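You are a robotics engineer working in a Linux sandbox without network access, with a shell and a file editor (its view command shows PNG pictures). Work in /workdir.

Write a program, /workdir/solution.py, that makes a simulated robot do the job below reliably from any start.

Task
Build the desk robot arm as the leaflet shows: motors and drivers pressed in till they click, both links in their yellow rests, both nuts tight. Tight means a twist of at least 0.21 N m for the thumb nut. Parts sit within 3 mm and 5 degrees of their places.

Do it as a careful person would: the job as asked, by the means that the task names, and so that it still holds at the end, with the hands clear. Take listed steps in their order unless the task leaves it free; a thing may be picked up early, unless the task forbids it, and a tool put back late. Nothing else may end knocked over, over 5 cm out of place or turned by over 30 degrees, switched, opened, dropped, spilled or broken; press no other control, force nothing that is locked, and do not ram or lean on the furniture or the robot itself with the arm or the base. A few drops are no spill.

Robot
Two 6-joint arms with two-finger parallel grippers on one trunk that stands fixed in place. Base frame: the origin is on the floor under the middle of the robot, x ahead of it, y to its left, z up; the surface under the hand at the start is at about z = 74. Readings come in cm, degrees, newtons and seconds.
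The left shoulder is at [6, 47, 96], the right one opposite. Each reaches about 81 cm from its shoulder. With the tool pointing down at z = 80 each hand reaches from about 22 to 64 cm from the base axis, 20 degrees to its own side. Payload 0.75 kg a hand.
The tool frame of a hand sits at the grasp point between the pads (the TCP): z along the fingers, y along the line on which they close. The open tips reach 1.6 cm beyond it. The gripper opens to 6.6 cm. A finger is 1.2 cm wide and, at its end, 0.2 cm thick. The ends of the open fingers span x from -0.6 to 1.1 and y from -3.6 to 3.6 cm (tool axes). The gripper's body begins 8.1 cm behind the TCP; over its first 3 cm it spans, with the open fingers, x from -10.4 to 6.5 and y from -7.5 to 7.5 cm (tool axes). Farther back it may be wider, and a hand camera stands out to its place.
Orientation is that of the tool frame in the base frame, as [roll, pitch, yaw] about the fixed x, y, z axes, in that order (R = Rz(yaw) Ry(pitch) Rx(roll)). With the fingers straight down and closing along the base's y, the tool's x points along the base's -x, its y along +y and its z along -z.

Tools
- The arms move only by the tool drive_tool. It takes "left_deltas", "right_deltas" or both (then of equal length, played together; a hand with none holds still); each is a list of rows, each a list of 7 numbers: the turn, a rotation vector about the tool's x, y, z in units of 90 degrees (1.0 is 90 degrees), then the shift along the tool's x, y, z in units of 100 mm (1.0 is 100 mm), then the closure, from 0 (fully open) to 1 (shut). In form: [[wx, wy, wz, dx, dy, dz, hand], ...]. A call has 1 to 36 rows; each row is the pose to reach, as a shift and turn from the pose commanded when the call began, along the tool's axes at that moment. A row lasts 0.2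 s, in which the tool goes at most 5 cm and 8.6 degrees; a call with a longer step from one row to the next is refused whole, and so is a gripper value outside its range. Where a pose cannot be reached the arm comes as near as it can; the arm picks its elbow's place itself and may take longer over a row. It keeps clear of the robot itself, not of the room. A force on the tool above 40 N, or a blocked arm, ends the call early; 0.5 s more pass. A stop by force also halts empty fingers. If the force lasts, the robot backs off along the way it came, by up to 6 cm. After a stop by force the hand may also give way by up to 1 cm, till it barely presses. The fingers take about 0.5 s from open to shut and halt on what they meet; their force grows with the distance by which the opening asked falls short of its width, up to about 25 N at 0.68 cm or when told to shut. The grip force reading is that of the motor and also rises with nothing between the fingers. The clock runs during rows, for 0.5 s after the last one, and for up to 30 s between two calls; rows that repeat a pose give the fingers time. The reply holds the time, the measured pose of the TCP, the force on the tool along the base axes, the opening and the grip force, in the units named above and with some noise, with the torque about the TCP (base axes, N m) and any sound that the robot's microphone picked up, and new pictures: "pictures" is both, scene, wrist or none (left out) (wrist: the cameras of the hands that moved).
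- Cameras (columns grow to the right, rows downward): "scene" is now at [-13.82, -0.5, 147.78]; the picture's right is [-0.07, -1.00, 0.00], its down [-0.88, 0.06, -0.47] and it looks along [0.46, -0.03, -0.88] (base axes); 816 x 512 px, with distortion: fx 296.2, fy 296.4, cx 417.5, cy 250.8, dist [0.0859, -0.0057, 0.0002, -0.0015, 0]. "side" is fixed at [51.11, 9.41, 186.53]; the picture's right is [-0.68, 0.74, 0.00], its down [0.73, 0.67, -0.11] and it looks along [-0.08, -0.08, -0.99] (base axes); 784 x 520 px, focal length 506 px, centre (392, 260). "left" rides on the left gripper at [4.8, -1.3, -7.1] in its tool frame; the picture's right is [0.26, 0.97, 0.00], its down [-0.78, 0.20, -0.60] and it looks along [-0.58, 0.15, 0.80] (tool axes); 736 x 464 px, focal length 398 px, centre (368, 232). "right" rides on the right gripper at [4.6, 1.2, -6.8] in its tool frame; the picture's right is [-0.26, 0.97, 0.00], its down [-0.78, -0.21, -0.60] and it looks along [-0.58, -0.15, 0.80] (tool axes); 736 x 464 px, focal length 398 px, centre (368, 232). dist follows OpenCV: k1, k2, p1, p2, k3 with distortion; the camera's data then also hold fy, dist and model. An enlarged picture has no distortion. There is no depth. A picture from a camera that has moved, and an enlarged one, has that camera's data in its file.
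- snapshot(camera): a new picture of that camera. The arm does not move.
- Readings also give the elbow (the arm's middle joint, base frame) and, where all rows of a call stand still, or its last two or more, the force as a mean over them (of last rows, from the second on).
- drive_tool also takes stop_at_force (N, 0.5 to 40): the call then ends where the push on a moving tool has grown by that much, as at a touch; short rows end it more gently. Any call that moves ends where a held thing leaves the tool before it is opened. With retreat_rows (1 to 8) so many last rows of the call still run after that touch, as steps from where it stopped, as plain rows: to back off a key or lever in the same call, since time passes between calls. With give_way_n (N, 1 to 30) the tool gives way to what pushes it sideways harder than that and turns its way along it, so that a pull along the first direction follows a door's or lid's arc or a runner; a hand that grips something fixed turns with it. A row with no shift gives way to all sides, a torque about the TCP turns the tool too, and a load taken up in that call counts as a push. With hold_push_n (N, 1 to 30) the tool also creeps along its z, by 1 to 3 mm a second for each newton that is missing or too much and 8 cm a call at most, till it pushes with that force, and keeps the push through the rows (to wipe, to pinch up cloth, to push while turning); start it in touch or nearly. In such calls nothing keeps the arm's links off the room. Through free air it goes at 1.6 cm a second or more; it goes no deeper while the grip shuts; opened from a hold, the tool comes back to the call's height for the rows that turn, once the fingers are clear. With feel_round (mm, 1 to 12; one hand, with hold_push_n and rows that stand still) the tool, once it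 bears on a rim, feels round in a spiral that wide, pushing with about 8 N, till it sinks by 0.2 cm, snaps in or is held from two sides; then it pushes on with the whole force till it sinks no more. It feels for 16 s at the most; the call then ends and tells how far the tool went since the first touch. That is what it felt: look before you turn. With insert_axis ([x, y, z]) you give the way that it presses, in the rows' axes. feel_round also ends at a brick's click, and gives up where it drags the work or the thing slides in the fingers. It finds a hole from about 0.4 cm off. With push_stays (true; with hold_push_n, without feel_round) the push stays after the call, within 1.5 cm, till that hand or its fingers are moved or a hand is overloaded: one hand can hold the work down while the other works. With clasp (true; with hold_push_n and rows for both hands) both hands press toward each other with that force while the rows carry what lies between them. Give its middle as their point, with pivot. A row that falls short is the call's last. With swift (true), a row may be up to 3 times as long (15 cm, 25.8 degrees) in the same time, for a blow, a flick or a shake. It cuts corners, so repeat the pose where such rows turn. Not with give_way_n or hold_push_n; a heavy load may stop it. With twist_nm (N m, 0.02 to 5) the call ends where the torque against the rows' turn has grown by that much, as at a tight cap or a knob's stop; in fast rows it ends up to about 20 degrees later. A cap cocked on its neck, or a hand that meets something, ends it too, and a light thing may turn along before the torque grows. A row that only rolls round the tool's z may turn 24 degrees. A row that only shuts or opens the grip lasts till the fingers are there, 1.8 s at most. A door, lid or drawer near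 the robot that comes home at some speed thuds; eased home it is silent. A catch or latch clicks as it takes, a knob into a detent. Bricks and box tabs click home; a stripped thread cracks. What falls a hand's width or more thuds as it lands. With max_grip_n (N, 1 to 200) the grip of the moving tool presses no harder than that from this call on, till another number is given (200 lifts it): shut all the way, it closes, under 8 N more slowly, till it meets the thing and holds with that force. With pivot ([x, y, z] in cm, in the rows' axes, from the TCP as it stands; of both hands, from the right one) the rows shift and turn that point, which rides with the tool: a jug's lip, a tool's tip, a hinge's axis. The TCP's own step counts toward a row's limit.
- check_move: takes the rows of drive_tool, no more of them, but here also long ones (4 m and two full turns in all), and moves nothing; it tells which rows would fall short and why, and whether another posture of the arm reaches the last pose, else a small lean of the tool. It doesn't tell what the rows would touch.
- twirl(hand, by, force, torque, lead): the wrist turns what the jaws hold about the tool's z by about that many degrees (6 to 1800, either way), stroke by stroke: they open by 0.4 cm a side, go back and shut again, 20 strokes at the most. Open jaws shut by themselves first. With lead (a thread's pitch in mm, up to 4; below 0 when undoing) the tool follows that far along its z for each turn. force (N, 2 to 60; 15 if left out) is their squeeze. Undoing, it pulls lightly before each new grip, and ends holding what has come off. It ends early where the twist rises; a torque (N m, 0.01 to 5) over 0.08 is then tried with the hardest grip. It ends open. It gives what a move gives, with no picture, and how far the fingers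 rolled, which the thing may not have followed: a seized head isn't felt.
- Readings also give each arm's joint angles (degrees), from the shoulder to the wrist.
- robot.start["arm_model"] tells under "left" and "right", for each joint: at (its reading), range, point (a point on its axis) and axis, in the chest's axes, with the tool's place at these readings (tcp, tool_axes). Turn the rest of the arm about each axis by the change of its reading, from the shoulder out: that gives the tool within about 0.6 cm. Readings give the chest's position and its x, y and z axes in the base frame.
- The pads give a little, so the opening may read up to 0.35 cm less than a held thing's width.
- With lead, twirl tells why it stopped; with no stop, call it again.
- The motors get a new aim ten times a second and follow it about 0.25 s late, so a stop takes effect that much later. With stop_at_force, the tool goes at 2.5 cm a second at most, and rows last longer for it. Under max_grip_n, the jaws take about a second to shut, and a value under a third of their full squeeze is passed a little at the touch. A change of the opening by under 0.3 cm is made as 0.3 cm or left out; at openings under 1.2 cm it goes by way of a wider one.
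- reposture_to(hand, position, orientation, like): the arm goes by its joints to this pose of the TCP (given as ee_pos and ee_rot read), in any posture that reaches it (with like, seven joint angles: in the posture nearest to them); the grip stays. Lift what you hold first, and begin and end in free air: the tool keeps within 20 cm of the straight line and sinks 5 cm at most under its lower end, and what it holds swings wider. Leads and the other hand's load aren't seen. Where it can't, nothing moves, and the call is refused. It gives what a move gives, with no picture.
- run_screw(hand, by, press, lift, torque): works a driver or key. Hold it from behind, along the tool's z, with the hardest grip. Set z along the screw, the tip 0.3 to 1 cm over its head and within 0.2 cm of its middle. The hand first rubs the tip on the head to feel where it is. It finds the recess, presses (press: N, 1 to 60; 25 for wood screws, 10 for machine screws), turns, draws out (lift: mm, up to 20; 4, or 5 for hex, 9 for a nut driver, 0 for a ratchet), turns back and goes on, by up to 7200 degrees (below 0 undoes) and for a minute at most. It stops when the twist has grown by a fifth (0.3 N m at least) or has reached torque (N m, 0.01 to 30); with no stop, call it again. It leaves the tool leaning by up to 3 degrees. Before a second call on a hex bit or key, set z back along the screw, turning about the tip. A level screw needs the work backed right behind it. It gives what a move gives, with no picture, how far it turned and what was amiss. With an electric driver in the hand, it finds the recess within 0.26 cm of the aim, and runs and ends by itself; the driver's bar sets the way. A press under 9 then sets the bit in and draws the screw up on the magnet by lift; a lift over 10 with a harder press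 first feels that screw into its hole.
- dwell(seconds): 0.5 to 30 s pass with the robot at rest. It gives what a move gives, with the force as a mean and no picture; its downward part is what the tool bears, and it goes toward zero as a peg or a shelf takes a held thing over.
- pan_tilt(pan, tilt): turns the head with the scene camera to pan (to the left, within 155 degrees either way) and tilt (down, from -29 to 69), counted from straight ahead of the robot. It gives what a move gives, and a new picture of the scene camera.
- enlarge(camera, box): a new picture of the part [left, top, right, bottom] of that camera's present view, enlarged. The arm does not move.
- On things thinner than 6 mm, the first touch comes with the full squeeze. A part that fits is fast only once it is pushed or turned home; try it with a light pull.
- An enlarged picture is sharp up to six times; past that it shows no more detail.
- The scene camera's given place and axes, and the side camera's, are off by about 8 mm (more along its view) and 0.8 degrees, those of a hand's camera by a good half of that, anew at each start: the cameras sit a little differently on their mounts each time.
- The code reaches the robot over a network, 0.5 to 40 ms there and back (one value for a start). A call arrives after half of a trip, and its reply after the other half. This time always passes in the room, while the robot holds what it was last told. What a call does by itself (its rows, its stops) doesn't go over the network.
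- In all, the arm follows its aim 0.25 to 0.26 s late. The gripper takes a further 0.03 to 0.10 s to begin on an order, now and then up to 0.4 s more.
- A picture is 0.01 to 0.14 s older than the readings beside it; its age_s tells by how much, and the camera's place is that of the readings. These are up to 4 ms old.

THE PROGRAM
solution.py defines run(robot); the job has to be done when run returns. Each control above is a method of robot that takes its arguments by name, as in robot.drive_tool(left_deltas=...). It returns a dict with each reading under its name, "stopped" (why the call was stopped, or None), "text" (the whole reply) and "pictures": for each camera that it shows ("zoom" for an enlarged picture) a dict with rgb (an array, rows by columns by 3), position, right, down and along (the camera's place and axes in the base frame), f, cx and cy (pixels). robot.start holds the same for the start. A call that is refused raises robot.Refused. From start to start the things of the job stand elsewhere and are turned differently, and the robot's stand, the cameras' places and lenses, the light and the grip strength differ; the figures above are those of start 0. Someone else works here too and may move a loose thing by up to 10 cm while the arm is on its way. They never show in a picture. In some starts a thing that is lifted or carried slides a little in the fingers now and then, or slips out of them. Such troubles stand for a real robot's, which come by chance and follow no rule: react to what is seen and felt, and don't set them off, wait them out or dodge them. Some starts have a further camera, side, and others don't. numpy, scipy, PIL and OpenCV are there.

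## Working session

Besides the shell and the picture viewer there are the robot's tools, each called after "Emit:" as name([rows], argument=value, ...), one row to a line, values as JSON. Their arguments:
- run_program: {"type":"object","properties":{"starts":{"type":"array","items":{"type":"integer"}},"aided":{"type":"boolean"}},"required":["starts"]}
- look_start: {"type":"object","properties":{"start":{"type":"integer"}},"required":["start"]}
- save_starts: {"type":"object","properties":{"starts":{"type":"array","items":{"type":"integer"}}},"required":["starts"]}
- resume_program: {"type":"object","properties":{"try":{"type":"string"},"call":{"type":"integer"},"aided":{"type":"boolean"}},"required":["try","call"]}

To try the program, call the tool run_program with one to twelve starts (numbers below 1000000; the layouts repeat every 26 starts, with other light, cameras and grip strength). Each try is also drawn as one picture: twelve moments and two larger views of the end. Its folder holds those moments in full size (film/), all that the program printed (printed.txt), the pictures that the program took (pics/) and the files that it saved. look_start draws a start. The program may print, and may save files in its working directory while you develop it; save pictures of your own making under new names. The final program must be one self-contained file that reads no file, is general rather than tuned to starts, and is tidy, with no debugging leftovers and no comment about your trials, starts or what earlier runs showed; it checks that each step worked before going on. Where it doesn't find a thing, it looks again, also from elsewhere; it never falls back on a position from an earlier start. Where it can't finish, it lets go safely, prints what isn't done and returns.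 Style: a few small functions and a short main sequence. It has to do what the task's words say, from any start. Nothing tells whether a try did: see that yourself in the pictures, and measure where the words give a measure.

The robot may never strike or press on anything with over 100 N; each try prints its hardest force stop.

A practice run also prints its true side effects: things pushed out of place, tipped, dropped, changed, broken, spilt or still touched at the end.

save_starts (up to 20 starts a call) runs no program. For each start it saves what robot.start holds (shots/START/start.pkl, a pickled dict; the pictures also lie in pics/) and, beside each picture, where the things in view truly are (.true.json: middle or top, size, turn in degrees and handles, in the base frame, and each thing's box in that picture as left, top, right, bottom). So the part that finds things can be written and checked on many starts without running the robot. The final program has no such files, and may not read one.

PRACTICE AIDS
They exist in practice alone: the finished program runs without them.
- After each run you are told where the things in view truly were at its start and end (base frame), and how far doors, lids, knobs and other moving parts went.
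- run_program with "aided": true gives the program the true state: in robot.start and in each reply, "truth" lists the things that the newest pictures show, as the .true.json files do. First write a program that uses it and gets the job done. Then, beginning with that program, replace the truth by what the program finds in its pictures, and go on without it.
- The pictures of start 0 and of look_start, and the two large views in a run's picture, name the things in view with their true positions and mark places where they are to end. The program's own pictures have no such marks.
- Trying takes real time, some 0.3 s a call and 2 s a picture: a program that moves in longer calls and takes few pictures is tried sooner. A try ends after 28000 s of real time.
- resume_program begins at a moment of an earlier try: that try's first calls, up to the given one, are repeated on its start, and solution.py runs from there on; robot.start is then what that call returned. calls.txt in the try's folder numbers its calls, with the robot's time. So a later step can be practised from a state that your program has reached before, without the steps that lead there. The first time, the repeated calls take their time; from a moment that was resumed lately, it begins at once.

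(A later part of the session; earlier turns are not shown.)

Emit:
run_program(starts=[262,265,266,267,269,270,271,274,278,281,282,284])

```text
start 262: the program ran to its end; ended at 1639 s after 1229 calls; force stops 0; side effects: none; picture: runs/036_start262/film.png
truly, at the start (base frame, cm): arm base middle [48.0, 3.5, 78.7], turned -97.0 degrees; upper arm link middle [50.7, 35.0, 78.0], turned 168.0 degrees; forearm link middle [72.0, -44.2, 75.0], turned -55.0 degrees; ball bearing middle [53.4, 42.0, 74.4], turned 84.0 degrees; large gear middle [28.7, 33.8, 74.9], turned -136.0 degrees; small gear middle [64.4, 34.4, 74.8], turned -78.0 degrees; ball bearing middle [50.0, -21.9, 74.4], turned -48.0 degrees; large gear middle [38.0, -34.4, 74.9], turned 16.0 degrees; small gear middle [33.9, -12.1, 74.8], turned -19.0 degrees; suction cup middle [28.7, 22.7, 75.2], turned -33.0 degrees; guide bush middle [54.0, 25.6, 75.2], turned -153.0 degrees; lift rod middle [64.8, -27.0, 80.2], turned -87.0 degrees; tall motor middle [62.3, -5.8, 77.1], turned -180.0 degrees; short motor middle [43.6, -26.2, 76.4], turned 80.0 degrees; thumb nut middle [33.4, 14.1, 74.8], turned -44.0 degrees; motor driver middle [46.4, 51.4, 75.2], turned 71.0 degrees
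truly, at the end (base frame, cm): arm base middle [37.6, -1.7, 78.7], turned -90.0 degrees; upper arm link middle [37.6, 1.6, 82.9], turned -61.0 degrees; forearm link middle [37.8, -8.3, 83.5], turned -120.0 degrees; ball bearing middle [34.7, 6.9, 78.4], turned 31.0 degrees; large gear middle [34.7, 6.8, 81.2], turned 178.0 degrees; small gear middle [34.7, 10.5, 81.2], turned -135.0 degrees; ball bearing middle [40.6, -3.6, 82.0], turned -28.0 degrees; large gear middle [40.6, -3.6, 84.7], turned 59.0 degrees; small gear middle [38.8, -0.4, 84.7], turned -78.0 degrees; suction cup middle [35.0, -13.1, 76.6], turned 35.0 degrees; guide bush middle [35.0, -13.1, 83.6], turned 90.0 degrees; lift rod middle [35.0, -13.1, 82.4], turned 134.0 degrees; tall motor middle [34.7, 10.5, 78.6], turned 180.0 degrees; short motor middle [38.8, -0.4, 82.8], turned 30.0 degrees; thumb nut middle [34.7, 6.9, 82.9], turned 130.0 degrees; motor driver middle [33.0, -0.4, 76.8], turned 90.0 degrees
Trying again: the nut is not where it was

start 265: the program ran to its end; ended at 1614 s after 1301 calls; force stops 3, the hardest at 40 N; side effects: none; picture: runs/036_start265/film.png
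truly, at the start (base frame, cm): arm base middle [52.3, 1.7, 78.7], turned -77.0 degrees; upper arm link middle [55.5, 38.3, 78.0], turned 101.0 degrees; forearm link middle [68.6, -26.4, 75.0], turned 8.0 degrees; ball bearing middle [41.9, 41.8, 74.4], turned 96.0 degrees; large gear middle [40.0, 29.9, 74.9], turned -142.0 degrees; small gear middle [51.8, 51.8, 74.8], turned 155.0 degrees; ball bearing middle [27.6, -11.1, 74.4], turned -109.0 degrees; large gear middle [41.2, -42.0, 74.9], turned 0.0 degrees; small gear middle [45.8, -25.3, 74.8], turned -93.0 degrees; suction cup middle [30.4, 15.7, 75.2], turned 66.0 degrees; guide bush middle [35.0, 9.4, 75.2], turned -117.0 degrees; lift rod middle [58.3, -37.3, 80.2], turned -75.0 degrees; tall motor middle [47.9, 39.4, 77.1], turned 58.0 degrees; short motor middle [65.8, -33.8, 76.4], turned 24.0 degrees; thumb nut middle [28.1, 40.6, 74.8], turned 78.0 degrees; motor driver middle [31.2, 0.5, 75.2], turned 149.0 degrees
truly, at the end (base frame, cm): arm base middle [37.7, -1.6, 78.7], turned -89.0 degrees; upper arm link middle [37.6, 1.7, 82.9], turned -60.0 degrees; forearm link middle [38.0, -8.2, 83.5], turned -119.0 degrees; ball bearing middle [34.6, 6.9, 78.4], turned 47.0 degrees; large gear middle [34.6, 6.9, 81.2], turned -180.0 degrees; small gear middle [34.6, 10.5, 81.2], turned 106.0 degrees; ball bearing middle [40.7, -3.4, 82.0], turned -100.0 degrees; large gear middle [40.7, -3.5, 84.7], turned 62.0 degrees; small gear middle [38.8, -0.3, 84.7], turned -78.0 degrees; suction cup middle [35.3, -13.0, 76.6], turned 126.0 degrees; guide bush middle [35.2, -13.0, 83.6], turned -120.0 degrees; lift rod middle [35.3, -13.0, 82.4], turned -45.0 degrees; tall motor middle [34.6, 10.5, 78.6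], turned 0.0 degrees; short motor middle [38.8, -0.3, 82.8], turned -150.0 degrees; thumb nut middle [34.6, 6.9, 82.9], turned -22.0 degrees; motor driver middle [33.1, -0.4, 76.8], turned 91.0 degrees
Trying again: stopped in row 2 (right hand): the force on the tool passed its limit at 40 N (the readings are from after the stop); the commanded pose is now the measured one
Trying again: stopped in row 4 (right hand): the force on the tool passed its limit at 40 N (the readings are from after the stop); the commanded pose is now the measured one
Trying again: the forearm link slipped out of the fingers

start 266: the program ran to its end; ended at 1563 s after 1259 calls; force stops 0; side effects: none; picture: runs/036_start266/film.png
truly, at the start (base frame, cm): arm base middle [44.1, -3.8, 78.7], turned -92.0 degrees; upper arm link middle [63.4, 32.0, 78.0], turned -91.0 degrees; forearm link middle [63.6, -38.2, 75.0], turned 39.0 degrees; ball bearing middle [30.9, 33.9, 74.4], turned -38.0 degrees; large gear middle [31.8, 20.6, 74.9], turned -96.0 degrees; small gear middle [43.5, 20.0, 74.8], turned -40.0 degrees; ball bearing middle [30.2, 3.8, 74.4], turned -168.0 degrees; large gear middle [38.5, -38.2, 74.9], turned 155.0 degrees; small gear middle [59.0, -19.2, 74.8], turned -115.0 degrees; suction cup middle [30.7, 9.5, 75.2], turned 14.0 degrees; guide bush middle [31.7, -19.6, 75.2], turned 166.0 degrees; lift rod middle [52.0, -40.6, 80.2], turned -76.0 degrees; tall motor middle [48.8, 34.4, 77.1], turned 81.0 degrees; short motor middle [41.6, -27.2, 76.4], turned 152.0 degrees; thumb nut middle [41.7, 31.4, 74.8], turned -177.0 degrees; motor driver middle [58.3, 6.1, 75.2], turned 22.0 degrees
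truly, at the end (base frame, cm): arm base middle [37.2, -2.1, 78.7], turned -89.0 degrees; upper arm link middle [37.1, 1.2, 82.9], turned -59.0 degrees; forearm link middle [37.5, -8.8, 83.5], turned -118.0 degrees; ball bearing middle [40.1, -3.9, 82.0], turned -3.0 degrees; large gear middle [34.0, 6.3, 81.2], turned -65.0 degrees; small gear middle [34.0, 10.0, 81.2], turned -63.0 degrees; ball bearing middle [34.0, 6.3, 78.4], turned -167.0 degrees; large gear middle [40.1, -4.0, 84.7], turned 179.0 degrees; small gear middle [38.3, -0.8, 84.7], turned -102.0 degrees; suction cup middle [34.9, -13.5, 76.6], turned -1.0 degrees; guide bush middle [34.9, -13.6, 83.6], turned 134.0 degrees; lift rod middle [34.9, -13.6, 82.4], turned -44.0 degrees; tall motor middle [34.0, 10.0, 78.6], turned 1.0 degrees; short motor middle [38.3, -0.9, 82.8], turned -149.0 degrees; thumb nut middle [34.0, 6.3, 82.9], turned -21.0 degrees; motor driver middle [32.5, -1.0, 76.8], turned 91.0 degrees
Trying again: the driver is not where it was

start 267: the program ran to its end; ended at 2587 s after 2232 calls; force stops 0; side effects: none; picture: runs/036_start267/film.png
truly, at the start (base frame, cm): arm base middle [49.1, 3.7, 78.7], turned -91.0 degrees; upper arm link middle [62.5, 37.0, 78.0], turned 24.0 degrees; forearm link middle [55.6, -26.0, 75.0], turned -53.0 degrees; ball bearing middle [49.9, 25.6, 74.4], turned 61.0 degrees; large gear middle [37.8, 40.7, 74.9], turned -17.0 degrees; small gear middle [32.7, -2.4, 74.8], turned -78.0 degrees; ball bearing middle [46.1, -27.7, 74.4], turned -4.0 degrees; large gear middle [40.3, -39.9, 74.9], turned -22.0 degrees; small gear middle [32.4, -18.8, 74.8], turned -102.0 degrees; suction cup middle [34.9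, 21.1, 75.2], turned 150.0 degrees; guide bush middle [27.6, -5.9, 75.2], turned 65.0 degrees; lift rod middle [63.6, -39.8, 80.2], turned -62.0 degrees; tall motor middle [35.6, 11.7, 77.1], turned 150.0 degrees; short motor middle [34.9, -32.9, 76.4], turned -88.0 degrees; thumb nut middle [44.3, 48.4, 74.8], turned -138.0 degrees; motor driver middle [30.2, 14.2, 75.2], turned 88.0 degrees
truly, at the end (base frame, cm): arm base middle [36.7, -1.5, 78.7], turned -91.0 degrees; upper arm link middle [36.7, 1.7, 82.9], turned -61.0 degrees; forearm link middle [36.8, -8.2, 83.5], turned -121.0 degrees; ball bearing middle [33.8, 7.0, 78.4], turned 19.0 degrees; large gear middle [33.8, 7.0, 81.2], turned -61.0 degrees; small gear middle [33.9, 10.7, 81.2], turned -169.0 degrees; ball bearing middle [39.6, -3.5, 82.0], turned 24.0 degrees; large gear middle [39.6, -3.5, 84.7], turned 54.0 degrees; small gear middle [37.8, -0.3, 84.7], turned -97.0 degrees; suction cup middle [33.9, -12.9, 76.6], turned 110.0 degrees; guide bush middle [33.8, -12.9, 83.6], turned 23.0 degrees; lift rod middle [33.8, -12.9, 82.4], turned 119.0 degrees; tall motor middle [33.9, 10.7, 78.6], turned 89.0 degrees; short motor middle [37.8, -0.3, 82.8], turned -151.0 degrees; thumb nut middle [33.8, 7.0, 82.9], turned 91.0 degrees; motor driver middle [32.0, -5.5, 76.8], turned -91.0 degrees
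Trying again: the upper link does not go in
Trying again: the upper link does not go in
Trying again: the bush does not go in
Trying again: the bush does not go in
Trying again: the bush does not go in
Trying again: the bush does not go in

start 269: the program ran to its end; ended at 1725 s after 1361 calls; force stops 0; side effects: none; picture: runs/036_start269/film.png
truly, at the start (base frame, cm): arm base middle [55.4, 14.5, 78.7], turned -94.0 degrees; upper arm link middle [59.2, 53.1, 78.0], turned -166.0 degrees; forearm link middle [40.9, -6.8, 75.0], turned 87.0 degrees; ball bearing middle [52.7, 34.2, 74.4], turned 162.0 degrees; large gear middle [61.9, 44.8, 74.9], turned 98.0 degrees; small gear middle [31.5, 29.6, 74.8], turned -58.0 degrees; ball bearing middle [32.5, -10.8, 74.4], turned -130.0 degrees; large gear middle [43.3, -30.8, 74.9], turned 113.0 degrees; small gear middle [58.3, -41.5, 74.8], turned -48.0 degrees; suction cup middle [34.7, 11.0, 75.2], turned 74.0 degrees; guide bush middle [47.2, 34.7, 75.2], turned 176.0 degrees; lift rod middle [57.6, -23.1, 80.2], turned -73.0 degrees; tall motor middle [47.1, 43.2, 77.1], turned 135.0 degrees; short motor middle [53.3, -13.8, 76.4], turned -85.0 degrees; thumb nut middle [40.5, 60.5, 74.8], turned -84.0 degrees; motor driver middle [33.4, 18.1, 75.2], turned 82.0 degrees
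truly, at the end (base frame, cm): arm base middle [36.9, -1.3, 78.7], turned -92.0 degrees; upper arm link middle [37.0, 2.0, 82.9], turned -63.0 degrees; forearm link middle [36.9, -7.9, 83.5], turned -122.0 degrees; ball bearing middle [34.3, 7.3, 78.4], turned 117.0 degrees; large gear middle [34.3, 7.3, 81.2], turned 58.0 degrees; small gear middle [34.4, 10.9, 81.2], turned -78.0 degrees; ball bearing middle [39.8, -3.3, 82.0], turned -122.0 degrees; large gear middle [39.8, -3.3, 84.7], turned 178.0 degrees; small gear middle [38.1, 0.0, 84.7], turned -19.0 degrees; suction cup middle [33.9, -12.7, 76.6], turned 60.0 degrees; guide bush middle [34.0, -12.6, 83.6], turned 92.0 degrees; lift rod middle [33.9, -12.7, 82.4], turned -33.0 degrees; tall motor middle [34.4, 10.9, 78.6], turned 88.0 degrees; short motor middle [38.1, -0.1, 82.8], turned 28.0 degrees; thumb nut middle [34.3, 7.3, 82.9], turned 39.0 degrees; motor driver middle [32.4, 0.1, 76.8], turned 88.0 degrees
Trying again: the driver is not where it was

start 270: the program ran to its end; ended at 1767 s after 1386 calls; force stops 0; side effects: none; picture: runs/036_start270/film.png
truly, at the start (base frame, cm): arm base middle [43.5, -2.0, 78.7], turned -90.0 degrees; upper arm link middle [44.5, 27.5, 78.0], turned 7.0 degrees; forearm link middle [43.6, -25.1, 75.0], turned -149.0 degrees; ball bearing middle [55.3, -5.2, 74.4], turned -37.0 degrees; large gear middle [29.3, 38.3, 74.9], turned -104.0 degrees; small gear middle [23.3, -8.3, 74.8], turned -94.0 degrees; ball bearing middle [56.7, -12.3, 74.4], turned 104.0 degrees; large gear middle [30.6, -37.3, 74.9], turned 116.0 degrees; small gear middle [59.7, -39.3, 74.8], turned 130.0 degrees; suction cup middle [30.7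, 29.1, 75.2], turned -78.0 degrees; guide bush middle [30.8, -5.4, 75.2], turned 51.0 degrees; lift rod middle [41.1, -40.6, 80.2], turned -124.0 degrees; tall motor middle [57.6, 22.0, 77.1], turned -104.0 degrees; short motor middle [41.2, -52.0, 76.4], turned -131.0 degrees; thumb nut middle [46.1, 37.0, 74.8], turned -13.0 degrees; motor driver middle [27.8, 2.8, 75.2], turned -120.0 degrees
truly, at the end (base frame, cm): arm base middle [36.6, -2.0, 78.7], turned -90.0 degrees; upper arm link middle [36.5, 1.3, 82.9], turned -60.0 degrees; forearm link middle [36.9, -8.7, 83.5], turned -119.0 degrees; ball bearing middle [39.5, -3.9, 82.0], turned -27.0 degrees; large gear middle [33.6, 6.5, 81.2], turned 179.0 degrees; small gear middle [33.6, 10.1, 81.2], turned 45.0 degrees; ball bearing middle [33.6, 6.4, 78.4], turned 118.0 degrees; large gear middle [39.6, -3.9, 84.7], turned -119.0 degrees; small gear middle [37.7, -0.7, 84.7], turned 161.0 degrees; suction cup middle [34.2, -13.5, 76.6], turned -57.0 degrees; guide bush middle [34.2, -13.5, 83.6], turned 35.0 degrees; lift rod middle [34.2, -13.5, 82.4], turned -89.0 degrees; tall motor middle [33.6, 10.1, 78.6], turned 180.0 degrees; short motor middle [37.7, -0.7, 82.8], turned 30.0 degrees; thumb nut middle [33.6, 6.5, 82.9], turned -94.0 degrees; motor driver middle [32.0, -6.0, 76.8], turned -90.0 degrees
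Trying again: the small gear is not where it was
Trying again: the elbow large gear does not go in

start 271: the program ran to its end; ended at 1442 s after 1127 calls; force stops 0; side effects: none; picture: runs/036_start271/film.png
truly, at the start (base frame, cm): arm base middle [48.5, -7.0, 78.7], turned -90.0 degrees; upper arm link middle [60.5, 25.9, 78.0], turned 3.0 degrees; forearm link middle [47.9, -36.7, 75.0], turned -28.0 degrees; ball bearing middle [56.7, 11.7, 74.4], turned 163.0 degrees; large gear middle [43.6, 22.5, 74.9], turned 113.0 degrees; small gear middle [33.8, 36.5, 74.8], turned -52.0 degrees; ball bearing middle [36.2, -48.9, 74.4], turned 88.0 degrees; large gear middle [32.3, -41.2, 74.9], turned -85.0 degrees; small gear middle [47.2, -26.5, 74.8], turned -138.0 degrees; suction cup middle [36.7, -28.4, 75.2], turned -116.0 degrees; guide bush middle [27.7, -14.1, 75.2], turned -82.0 degrees; lift rod middle [62.9, -38.0, 80.2], turned -86.0 degrees; tall motor middle [34.9, 18.6, 77.1], turned 161.0 degrees; short motor middle [69.1, -40.7, 76.4], turned -69.0 degrees; thumb nut middle [52.0, 18.9, 74.8], turned -3.0 degrees; motor driver middle [26.6, 13.3, 75.2], turned 76.0 degrees
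truly, at the end (base frame, cm): arm base middle [37.0, -2.4, 78.7], turned -90.0 degrees; upper arm link middle [37.0, 0.9, 82.9], turned -60.0 degrees; forearm link middle [37.3, -9.1, 83.5], turned -119.0 degrees; ball bearing middle [33.9, 6.0, 78.4], turned 158.0 degrees; large gear middle [33.9, 6.0, 81.2], turned 116.0 degrees; small gear middle [33.9, 9.7, 81.2], turned -66.0 degrees; ball bearing middle [40.0, -4.3, 82.0], turned 135.0 degrees; large gear middle [40.0, -4.3, 84.7], turned -60.0 degrees; small gear middle [38.2, -1.1, 84.7], turned -107.0 degrees; suction cup middle [34.6, -13.8, 76.6], turned -83.0 degrees; guide bush middle [34.6, -13.8, 83.6], turned -83.0 degrees; lift rod middle [34.6, -13.8, 82.4], turned -31.0 degrees; tall motor middle [33.9, 9.7, 78.6], turned 91.0 degrees; short motor middle [38.2, -1.2, 82.8], turned 30.0 degrees; thumb nut middle [33.9, 6.1, 82.9], turned 77.0 degrees; motor driver middle [32.4, -6.5, 76.8], turned -89.0 degrees
Trying again: the nut slipped out of the fingers
Trying again: the short motor is not to be seen

start 274: the program ran to its end; ended at 1619 s after 1298 calls; force stops 0; side effects: none; picture: runs/036_start274/film.png
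truly, at the start (base frame, cm): arm base middle [48.5, 3.0, 78.7], turned -90.0 degrees; upper arm link middle [43.9, 42.4, 78.0], turned -102.0 degrees; forearm link middle [49.1, -28.9, 75.0], turned -127.0 degrees; ball bearing middle [33.2, 4.5, 74.4], turned -163.0 degrees; large gear middle [61.1, 10.9, 74.9], turned 89.0 degrees; small gear middle [63.8, 34.3, 74.8], turned -61.0 degrees; ball bearing middle [61.2, 0.6, 74.4], turned -108.0 degrees; large gear middle [37.9, -19.6, 74.9], turned 122.0 degrees; small gear middle [30.4, -2.4, 74.8], turned 134.0 degrees; suction cup middle [36.5, 13.4, 75.2], turned 163.0 degrees; guide bush middle [53.0, -16.7, 75.2], turned 105.0 degrees; lift rod middle [60.2, -29.8, 80.2], turned -87.0 degrees; tall motor middle [28.5, 35.9, 77.1], turned 28.0 degrees; short motor middle [41.7, -42.7, 76.4], turned -12.0 degrees; thumb nut middle [55.7, 25.3, 74.8], turned 86.0 degrees; motor driver middle [36.0, 28.6, 75.2], turned -32.0 degrees
truly, at the end (base frame, cm): arm base middle [36.8, -1.3, 78.7], turned -90.0 degrees; upper arm link middle [36.8, 2.0, 82.9], turned -60.0 degrees; forearm link middle [37.0, -7.9, 83.5], turned -120.0 degrees; ball bearing middle [33.8, 7.2, 78.4], turned -170.0 degrees; large gear middle [39.8, -3.2, 84.7], turned 61.0 degrees; small gear middle [33.8, 10.8, 81.2], turned -105.0 degrees; ball bearing middle [39.8, -3.2, 82.0], turned -168.0 degrees; large gear middle [33.8, 7.2, 81.2], turned 179.0 degrees; small gear middle [38.0, 0.0, 84.7], turned 104.0 degrees; suction cup middle [34.3, -12.7, 76.6], turned -162.0 degrees; guide bush middle [34.3, -12.7, 83.6], turned 122.0 degrees; lift rod middle [34.4, -12.7, 82.4], turned -60.0 degrees; tall motor middle [33.8, 10.8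, 78.6], turned 0.0 degrees; short motor middle [38.0, 0.0, 82.8], turned 120.0 degrees; thumb nut middle [33.8, 7.2, 82.9], turned -72.0 degrees; motor driver middle [32.2, -5.3, 76.8], turned -90.0 degrees
Trying again: the bearing is not where it was
Trying again: the fingers did not close on the driver as they should

start 278: the program ran to its end; ended at 1520 s after 1227 calls; force stops 0; side effects: none; picture: runs/036_start278/film.png
truly, at the start (base frame, cm): arm base middle [49.4, 4.8, 78.7], turned -94.0 degrees; upper arm link middle [47.7, 50.8, 78.0], turned -26.0 degrees; forearm link middle [35.3, -6.1, 75.0], turned -108.0 degrees; ball bearing middle [40.7, 41.7, 74.4], turned -28.0 degrees; large gear middle [49.8, 37.8, 74.9], turned 157.0 degrees; small gear middle [32.0, 26.2, 74.8], turned -17.0 degrees; ball bearing middle [28.0, -18.7, 74.4], turned -62.0 degrees; large gear middle [45.6, -24.7, 74.9], turned -104.0 degrees; small gear middle [38.0, 7.5, 74.8], turned -2.0 degrees; suction cup middle [36.7, 19.4, 75.2], turned 133.0 degrees; guide bush middle [54.3, 25.5, 75.2], turned 111.0 degrees; lift rod middle [48.6, -38.0, 80.2], turned -129.0 degrees; tall motor middle [45.5, 31.0, 77.1], turned 86.0 degrees; short motor middle [72.2, -20.3, 76.4], turned 53.0 degrees; thumb nut middle [34.3, 37.5, 74.8], turned -42.0 degrees; motor driver middle [60.5, 29.0, 75.2], turned -152.0 degrees
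truly, at the end (base frame, cm): arm base middle [36.9, -0.6, 78.7], turned -90.0 degrees; upper arm link middle [36.9, 2.7, 82.9], turned -59.0 degrees; forearm link middle [37.2, -7.2, 83.5], turned -120.0 degrees; ball bearing middle [33.9, 7.8, 78.4], turned -81.0 degrees; large gear middle [33.9, 7.9, 81.2], turned 121.0 degrees; small gear middle [38.2, 0.7, 84.7], turned -7.0 degrees; ball bearing middle [40.0, -2.5, 82.0], turned -45.0 degrees; large gear middle [40.0, -2.5, 84.7], turned -65.0 degrees; small gear middle [33.9, 11.5, 81.2], turned 13.0 degrees; suction cup middle [34.5, -12.0, 76.6], turned 85.0 degrees; guide bush middle [34.5, -12.0, 83.6], turned -16.0 degrees; lift rod middle [34.5, -12.0, 82.4], turned -97.0 degrees; tall motor middle [33.9, 11.5, 78.6], turned 0.0 degrees; short motor middle [38.1, 0.7, 82.8], turned 119.0 degrees; thumb nut middle [33.9, 7.8, 82.9], turned -136.0 degrees; motor driver middle [32.4, -4.7, 76.8], turned 91.0 degrees
Trying again: the nut slipped out of the fingers

start 281: the program ran to its end; ended at 1522 s after 1226 calls; force stops 0; side effects: none; picture: runs/036_start281/film.png
truly, at the start (base frame, cm): arm base middle [48.5, -2.0, 78.7], turned -90.0 degrees; upper arm link middle [55.5, 36.2, 78.0], turned -175.0 degrees; forearm link middle [52.7, -28.0, 75.0], turned -102.0 degrees; ball bearing middle [42.2, 34.2, 74.4], turned -179.0 degrees; large gear middle [29.0, 18.1, 74.9], turned 91.0 degrees; small gear middle [43.1, 24.2, 74.8], turned -123.0 degrees; ball bearing middle [41.2, -46.3, 74.4], turned 105.0 degrees; large gear middle [34.1, -11.1, 74.9], turned 77.0 degrees; small gear middle [34.0, -29.5, 74.8], turned 180.0 degrees; suction cup middle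 [27.1, -5.2, 75.2], turned -148.0 degrees; guide bush middle [59.5, -18.1, 75.2], turned -158.0 degrees; lift rod middle [60.2, -46.0, 80.2], turned -66.0 degrees; tall motor middle [35.2, 7.2, 77.1], turned 19.0 degrees; short motor middle [39.3, -31.5, 76.4], turned -6.0 degrees; thumb nut middle [57.6, 16.7, 74.8], turned 167.0 degrees; motor driver middle [61.0, 1.0, 75.2], turned 90.0 degrees
truly, at the end (base frame, cm): arm base middle [37.3, -1.8, 78.7], turned -88.0 degrees; upper arm link middle [37.1, 1.5, 82.9], turned -58.0 degrees; forearm link middle [37.7, -8.5, 83.5], turned -117.0 degrees; ball bearing middle [33.9, 6.6, 78.4], turned 146.0 degrees; large gear middle [33.9, 6.6, 81.2], turned 116.0 degrees; small gear middle [33.8, 10.3, 81.2], turned -149.0 degrees; ball bearing middle [40.2, -3.5, 82.0], turned 153.0 degrees; large gear middle [40.2, -3.6, 84.7], turned 68.0 degrees; small gear middle [38.3, -0.4, 84.7], turned -175.0 degrees; suction cup middle [35.1, -13.3, 76.6], turned -146.0 degrees; guide bush middle [35.3, -13.3, 83.6], turned -133.0 degrees; lift rod middle [35.2, -13.3, 82.4], turned -11.0 degrees; tall motor middle [33.8, 10.3, 78.6], turned 2.0 degrees; short motor middle [38.3, -0.5, 82.8], turned 122.0 degrees; thumb nut middle [33.9, 6.6, 82.9], turned -76.0 degrees; motor driver middle [32.8, -5.9, 76.8], turned 92.0 degrees

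start 282: the program ran to its end; ended at 2108 s after 1577 calls; force stops 0; side effects: none; picture: runs/036_start282/film.png
truly, at the start (base frame, cm): arm base middle [59.2, -15.2, 78.7], turned 85.0 degrees; upper arm link middle [36.8, 22.8, 78.0], turned -140.0 degrees; forearm link middle [48.4, -51.3, 75.0], turned 97.0 degrees; ball bearing middle [65.3, 12.3, 74.4], turned -110.0 degrees; large gear middle [56.5, 32.6, 74.9], turned -171.0 degrees; small gear middle [39.0, 7.2, 74.8], turned -54.0 degrees; ball bearing middle [34.3, -8.9, 74.4], turned -107.0 degrees; large gear middle [33.3, -39.3, 74.9], turned 111.0 degrees; small gear middle [41.2, -40.1, 74.8], turned -127.0 degrees; suction cup middle [33.8, -16.5, 75.2], turned -41.0 degrees; guide bush middle [50.2, -37.9, 75.2], turned -83.0 degrees; lift rod middle [70.9, -49.4, 80.2], turned -119.0 degrees; tall motor middle [47.0, 38.8, 77.1], turned -50.0 degrees; short motor middle [56.9, -35.5, 76.4], turned 161.0 degrees; thumb nut middle [63.9, 21.3, 74.8], turned -163.0 degrees; motor driver middle [34.7, 33.7, 75.2], turned 39.0 degrees
truly, at the end (base frame, cm): arm base middle [36.3, -12.6, 78.7], turned 88.0 degrees; upper arm link middle [36.3, -15.9, 82.9], turned 118.0 degrees; forearm link middle [36.3, -5.9, 83.5], turned 58.0 degrees; ball bearing middle [39.1, -21.2, 78.4], turned -139.0 degrees; large gear middle [33.4, -10.6, 84.7], turned 178.0 degrees; small gear middle [35.1, -13.8, 84.7], turned 10.0 degrees; ball bearing middle [33.4, -10.5, 82.0], turned -97.0 degrees; large gear middle [39.1, -21.2, 81.2], turned 118.0 degrees; small gear middle [39.0, -24.8, 81.2], turned -105.0 degrees; suction cup middle [39.2, -1.3, 76.6], turned 33.0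 degrees; guide bush middle [39.2, -1.2, 83.6], turned -69.0 degrees; lift rod middle [39.2, -1.3, 82.4], turned 71.0 degrees; tall motor middle [39.0, -24.8, 78.6], turned -92.0 degrees; short motor middle [35.1, -13.8, 82.8], turned -62.0 degrees; thumb nut middle [33.4, -10.6, 86.4], turned 178.0 degrees; motor driver middle [40.9, -13.9, 76.8], turned -92.0 degrees
Trying again: the fingers did not close on the driver as they should
Trying again: the tall motor slipped out of the fingers
Trying again: the tall motor is not where it was
Trying again: the nut slipped out of the fingers

start 284: the program ran to its end; ended at 1386 s after 1025 calls; force stops 0; side effects: none; picture: runs/036_start284/film.png
truly, at the start (base frame, cm): arm base middle [54.7, 2.9, 78.7], turned -79.0 degrees; upper arm link middle [64.1, 41.8, 78.0], turned -123.0 degrees; forearm link middle [76.0, -26.3, 75.0], turned 67.0 degrees; ball bearing middle [51.3, 40.6, 74.4], turned 104.0 degrees; large gear middle [33.7, 34.0, 74.9], turned -91.0 degrees; small gear middle [47.1, 35.0, 74.8], turned -117.0 degrees; ball bearing middle [40.8, -3.8, 74.4], turned 6.0 degrees; large gear middle [38.5, -32.0, 74.9], turned -118.0 degrees; small gear middle [48.5, -22.9, 74.8], turned -106.0 degrees; suction cup middle [38.4, 7.1, 75.2], turned 135.0 degrees; guide bush middle [50.4, 25.3, 75.2], turned -95.0 degrees; lift rod middle [60.1, -32.2, 80.2], turned -71.0 degrees; tall motor middle [60.5, 26.2, 77.1], turned 36.0 degrees; short motor middle [66.2, -40.0, 76.4], turned -87.0 degrees; thumb nut middle [35.4, 22.0, 74.8], turned 97.0 degrees; motor driver middle [33.5, -12.2, 75.2], turned -96.0 degrees
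truly, at the end (base frame, cm): arm base middle [37.5, -1.6, 78.7], turned -93.0 degrees; upper arm link middle [37.6, 1.7, 82.9], turned -63.0 degrees; forearm link middle [47.6, -8.7, 76.7], turned -170.0 degrees; ball bearing middle [34.9, 7.0, 78.4], turned 61.0 degrees; large gear middle [34.8, 7.0, 81.2], turned -126.0 degrees; small gear middle [35.0, 10.7, 81.2], turned -134.0 degrees; ball bearing middle [40.3, -3.7, 82.0], turned 21.0 degrees; large gear middle [38.5, -32.0, 74.9], turned -118.0 degrees; small gear middle [48.5, -22.9, 74.8], turned -106.0 degrees; suction cup middle [34.4, -12.9, 76.6], turned 160.0 degrees; guide bush middle [50.4, 25.3, 75.2], turned -95.0 degrees; lift rod middle [60.0, -48.4, 80.2], turned -92.0 degrees; tall motor middle [35.0, 10.7, 78.6], turned -3.0 degrees; short motor middle [38.6, -0.4, 82.8], turned -63.0 degrees; thumb nut middle [34.9, 7.0, 82.9], turned -85.0 degrees; motor driver middle [32.7, -5.4, 76.8], turned -93.0 degrees
Trying again: the upper link does not go in
Trying again: the forearm link slipped out of the fingers
Trying again: the forearm link slipped out of the fingers
Trying again: the forearm link is not to be seen
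Trying again: the forearm link is not to be seen
Trying again: the forearm link is not to be seen
Trying again: the forearm link is not to be seen
Trying again: the forearm link is not to be seen
Not done: forearm link, elbow small gear, elbow large gear, elbow nut, bush, rod
```

```bash
cd /workdir; ls runs/036_start284 runs/036_start284/film; head -5 runs/036_start284/calls.txt; ls runs/036_start284/pics | wc -l; ls runs/036_start284/pics | tail -5
```

```text
runs/036_start284:
calls.txt
film
film.png
pics
printed.txt
solution.py

runs/036_start284/film:
00_0s.png
01_48s.png
02_99s.png
03_164s.png
04_250s.png
05_373s.png
06_572s.png
07_698s.png
08_864s.png
09_1064s.png
10_1210s.png
11_1386s.png
1 3.7 s drive_tool
2 6.7 s drive_tool
3 7.7 s pan_tilt
4 7.8 s enlarge
5 7.8 s enlarge
452
992_left.png
995_right.json
995_right.png
998_left.json
998_left.png
```

View /workdir/runs/036_start284/film.png

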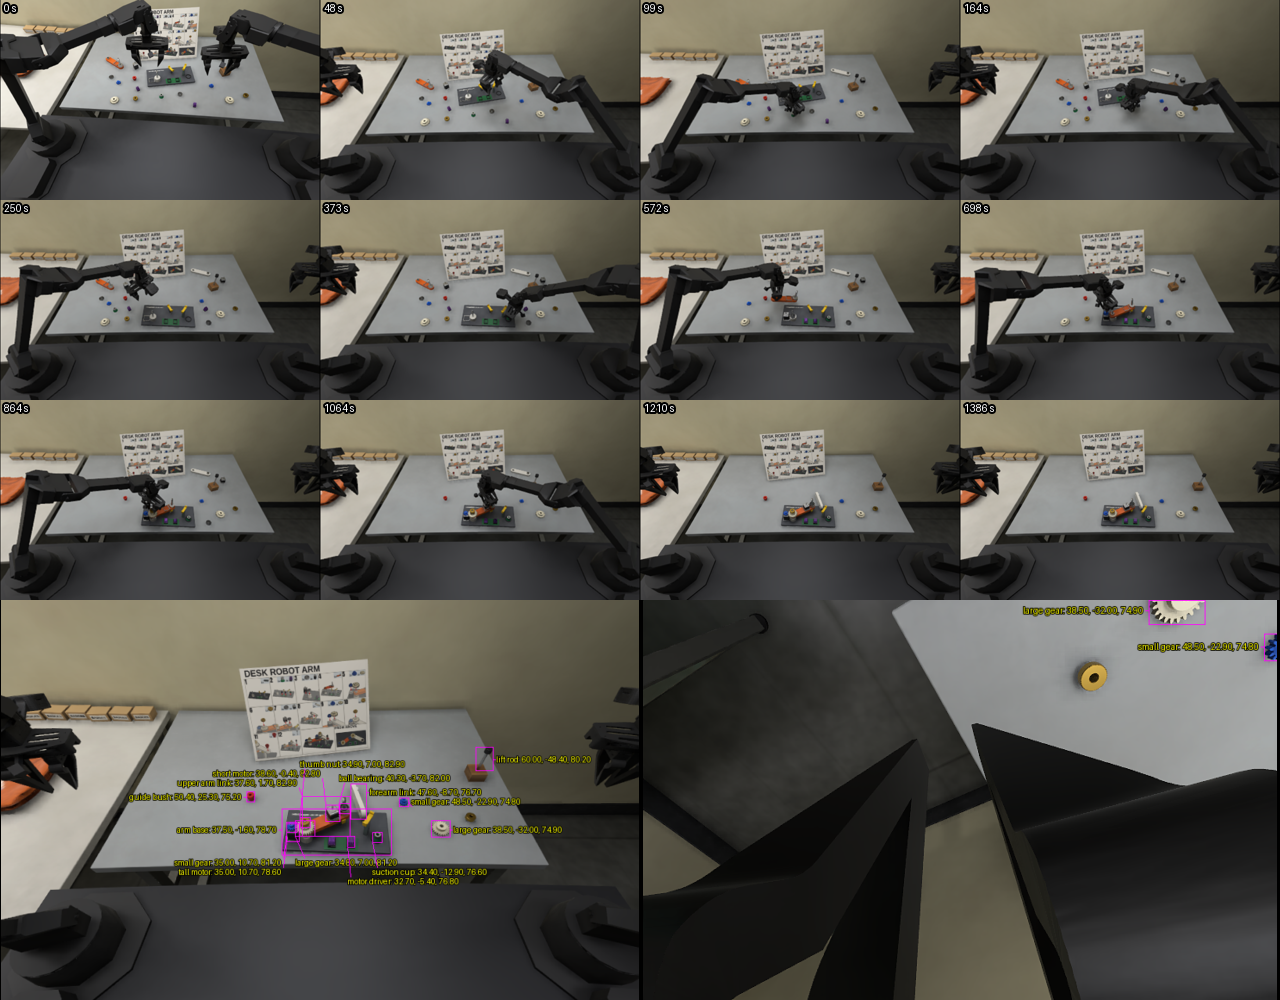

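```bash
cd /workdir
python3 - <<'EOF'
import glob,cv2,numpy as np,re,os
ims=[]
for d in sorted(glob.glob('runs/036_*')):
    fs=sorted(glob.glob(d+'/pics/*_right.png')+glob.glob(d+'/pics/*_left.png'),key=lambda f:int(os.path.basename(f).split('_')[0]))
    last=sorted(glob.glob(d+'/film/*.png'))[-1]
    I=cv2.imread(last); print(d,I.shape,os.path.basename(fs[-1]))
    h,w=I.shape[:2]
    c=I[int(h*.42):int(h*.72),int(w*.40):int(w*.68)]
    c=cv2.resize(c,(480,320),interpolation=cv2.INTER_CUBIC); cv2.putText(c,d[-3:],(5,25),0,0.9,(0,255,255),2); ims.append(c)
cv2.imwrite('/tmp/ends_036.png',np.vstack([np.hstack(ims[i:i+4]) for i in (0,4,8)]))
EOF
```

```text
runs/036_start262 (400, 640, 3) 1290_right.png
runs/036_start265 (400, 640, 3) 1361_right.png
runs/036_start266 (400, 640, 3) 1322_right.png
runs/036_start267 (400, 640, 3) 2299_right.png
runs/036_start269 (400, 640, 3) 1422_right.png
runs/036_start270 (400, 640, 3) 1448_right.png
runs/036_start271 (400, 640, 3) 1181_right.png
runs/036_start274 (400, 640, 3) 1358_right.png
runs/036_start278 (400, 640, 3) 1287_right.png
runs/036_start281 (400, 640, 3) 1289_right.png
runs/036_start282 (400, 640, 3) 1634_right.png
runs/036_start284 (400, 640, 3) 1079_left.png
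```

View /tmp/ends_036.png

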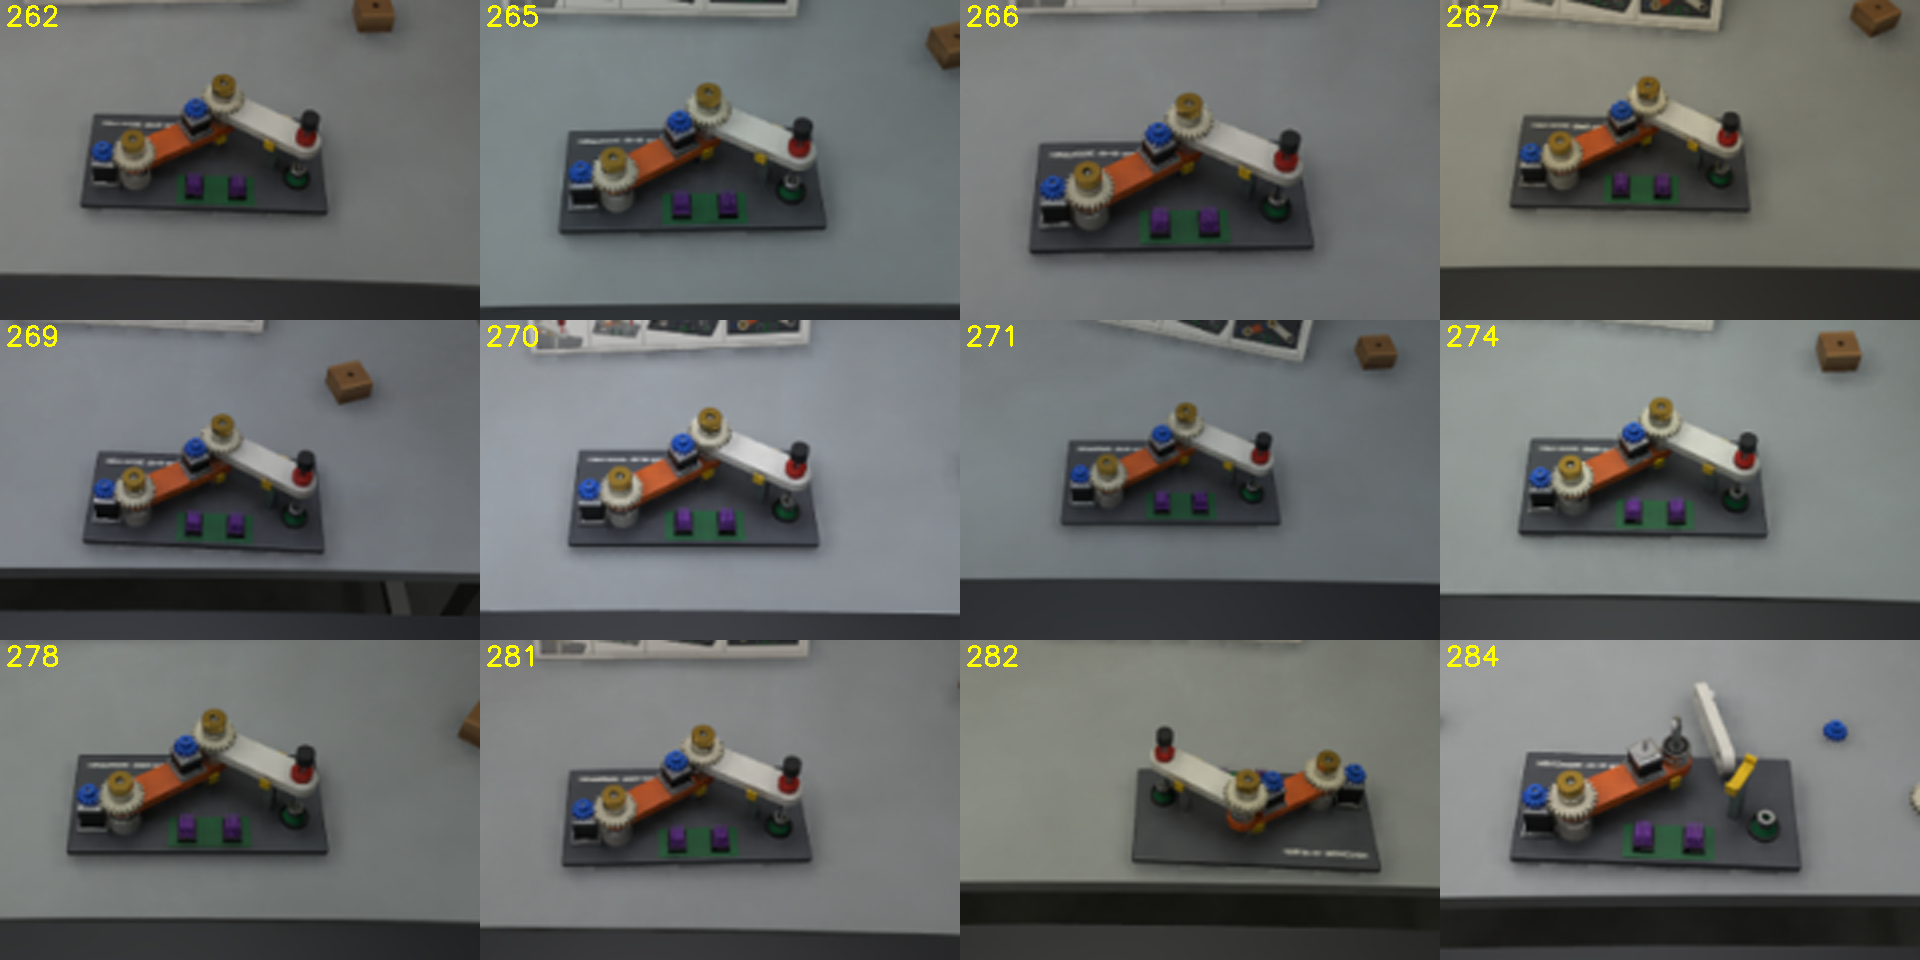

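```bash
cd /workdir; cat > /tmp/mont.py <<'EOF'
import glob,cv2,numpy as np,os,sys
run,a,b,out=sys.argv[1],int(sys.argv[2]),int(sys.argv[3]),sys.argv[4]
step=int(sys.argv[5]) if len(sys.argv)>5 else 1
fs=sorted([f for f in glob.glob(f'runs/{run}/pics/*_right.png')+glob.glob(f'runs/{run}/pics/*_left.png') if a<=int(os.path.basename(f).split('_')[0])<=b],key=lambda f:int(os.path.basename(f).split('_')[0]))[::step][:24]
ims=[]
for f in fs:
    I=cv2.resize(cv2.imread(f),(460,290),interpolation=cv2.INTER_AREA); cv2.putText(I,os.path.basename(f)[:-4],(5,22),0,0.7,(0,255,255),2); ims.append(I)
while len(ims)%4: ims.append(np.zeros_like(ims[0]))
cv2.imwrite(out,np.vstack([np.hstack(ims[i:i+4]) for i in range(0,len(ims),4)]))
EOF
for r in 284 267 265; do echo $r; ls runs/036_start$r/pics/*_scene.png | xargs -n1 basename | cut -d_ -f1 | sort -n | tr '\n' ' '; echo; done; python3 /tmp/mont.py 036_start284 820 990 /tmp/m1.png
```

```text
284
000 004 050 163 198 492 910 931 956 981 1006 1031 1056 
267
000 004 051 214 247 617 719 1660 1843 2010 2179 
265
000 004 049 191 225 853 869 895 
```

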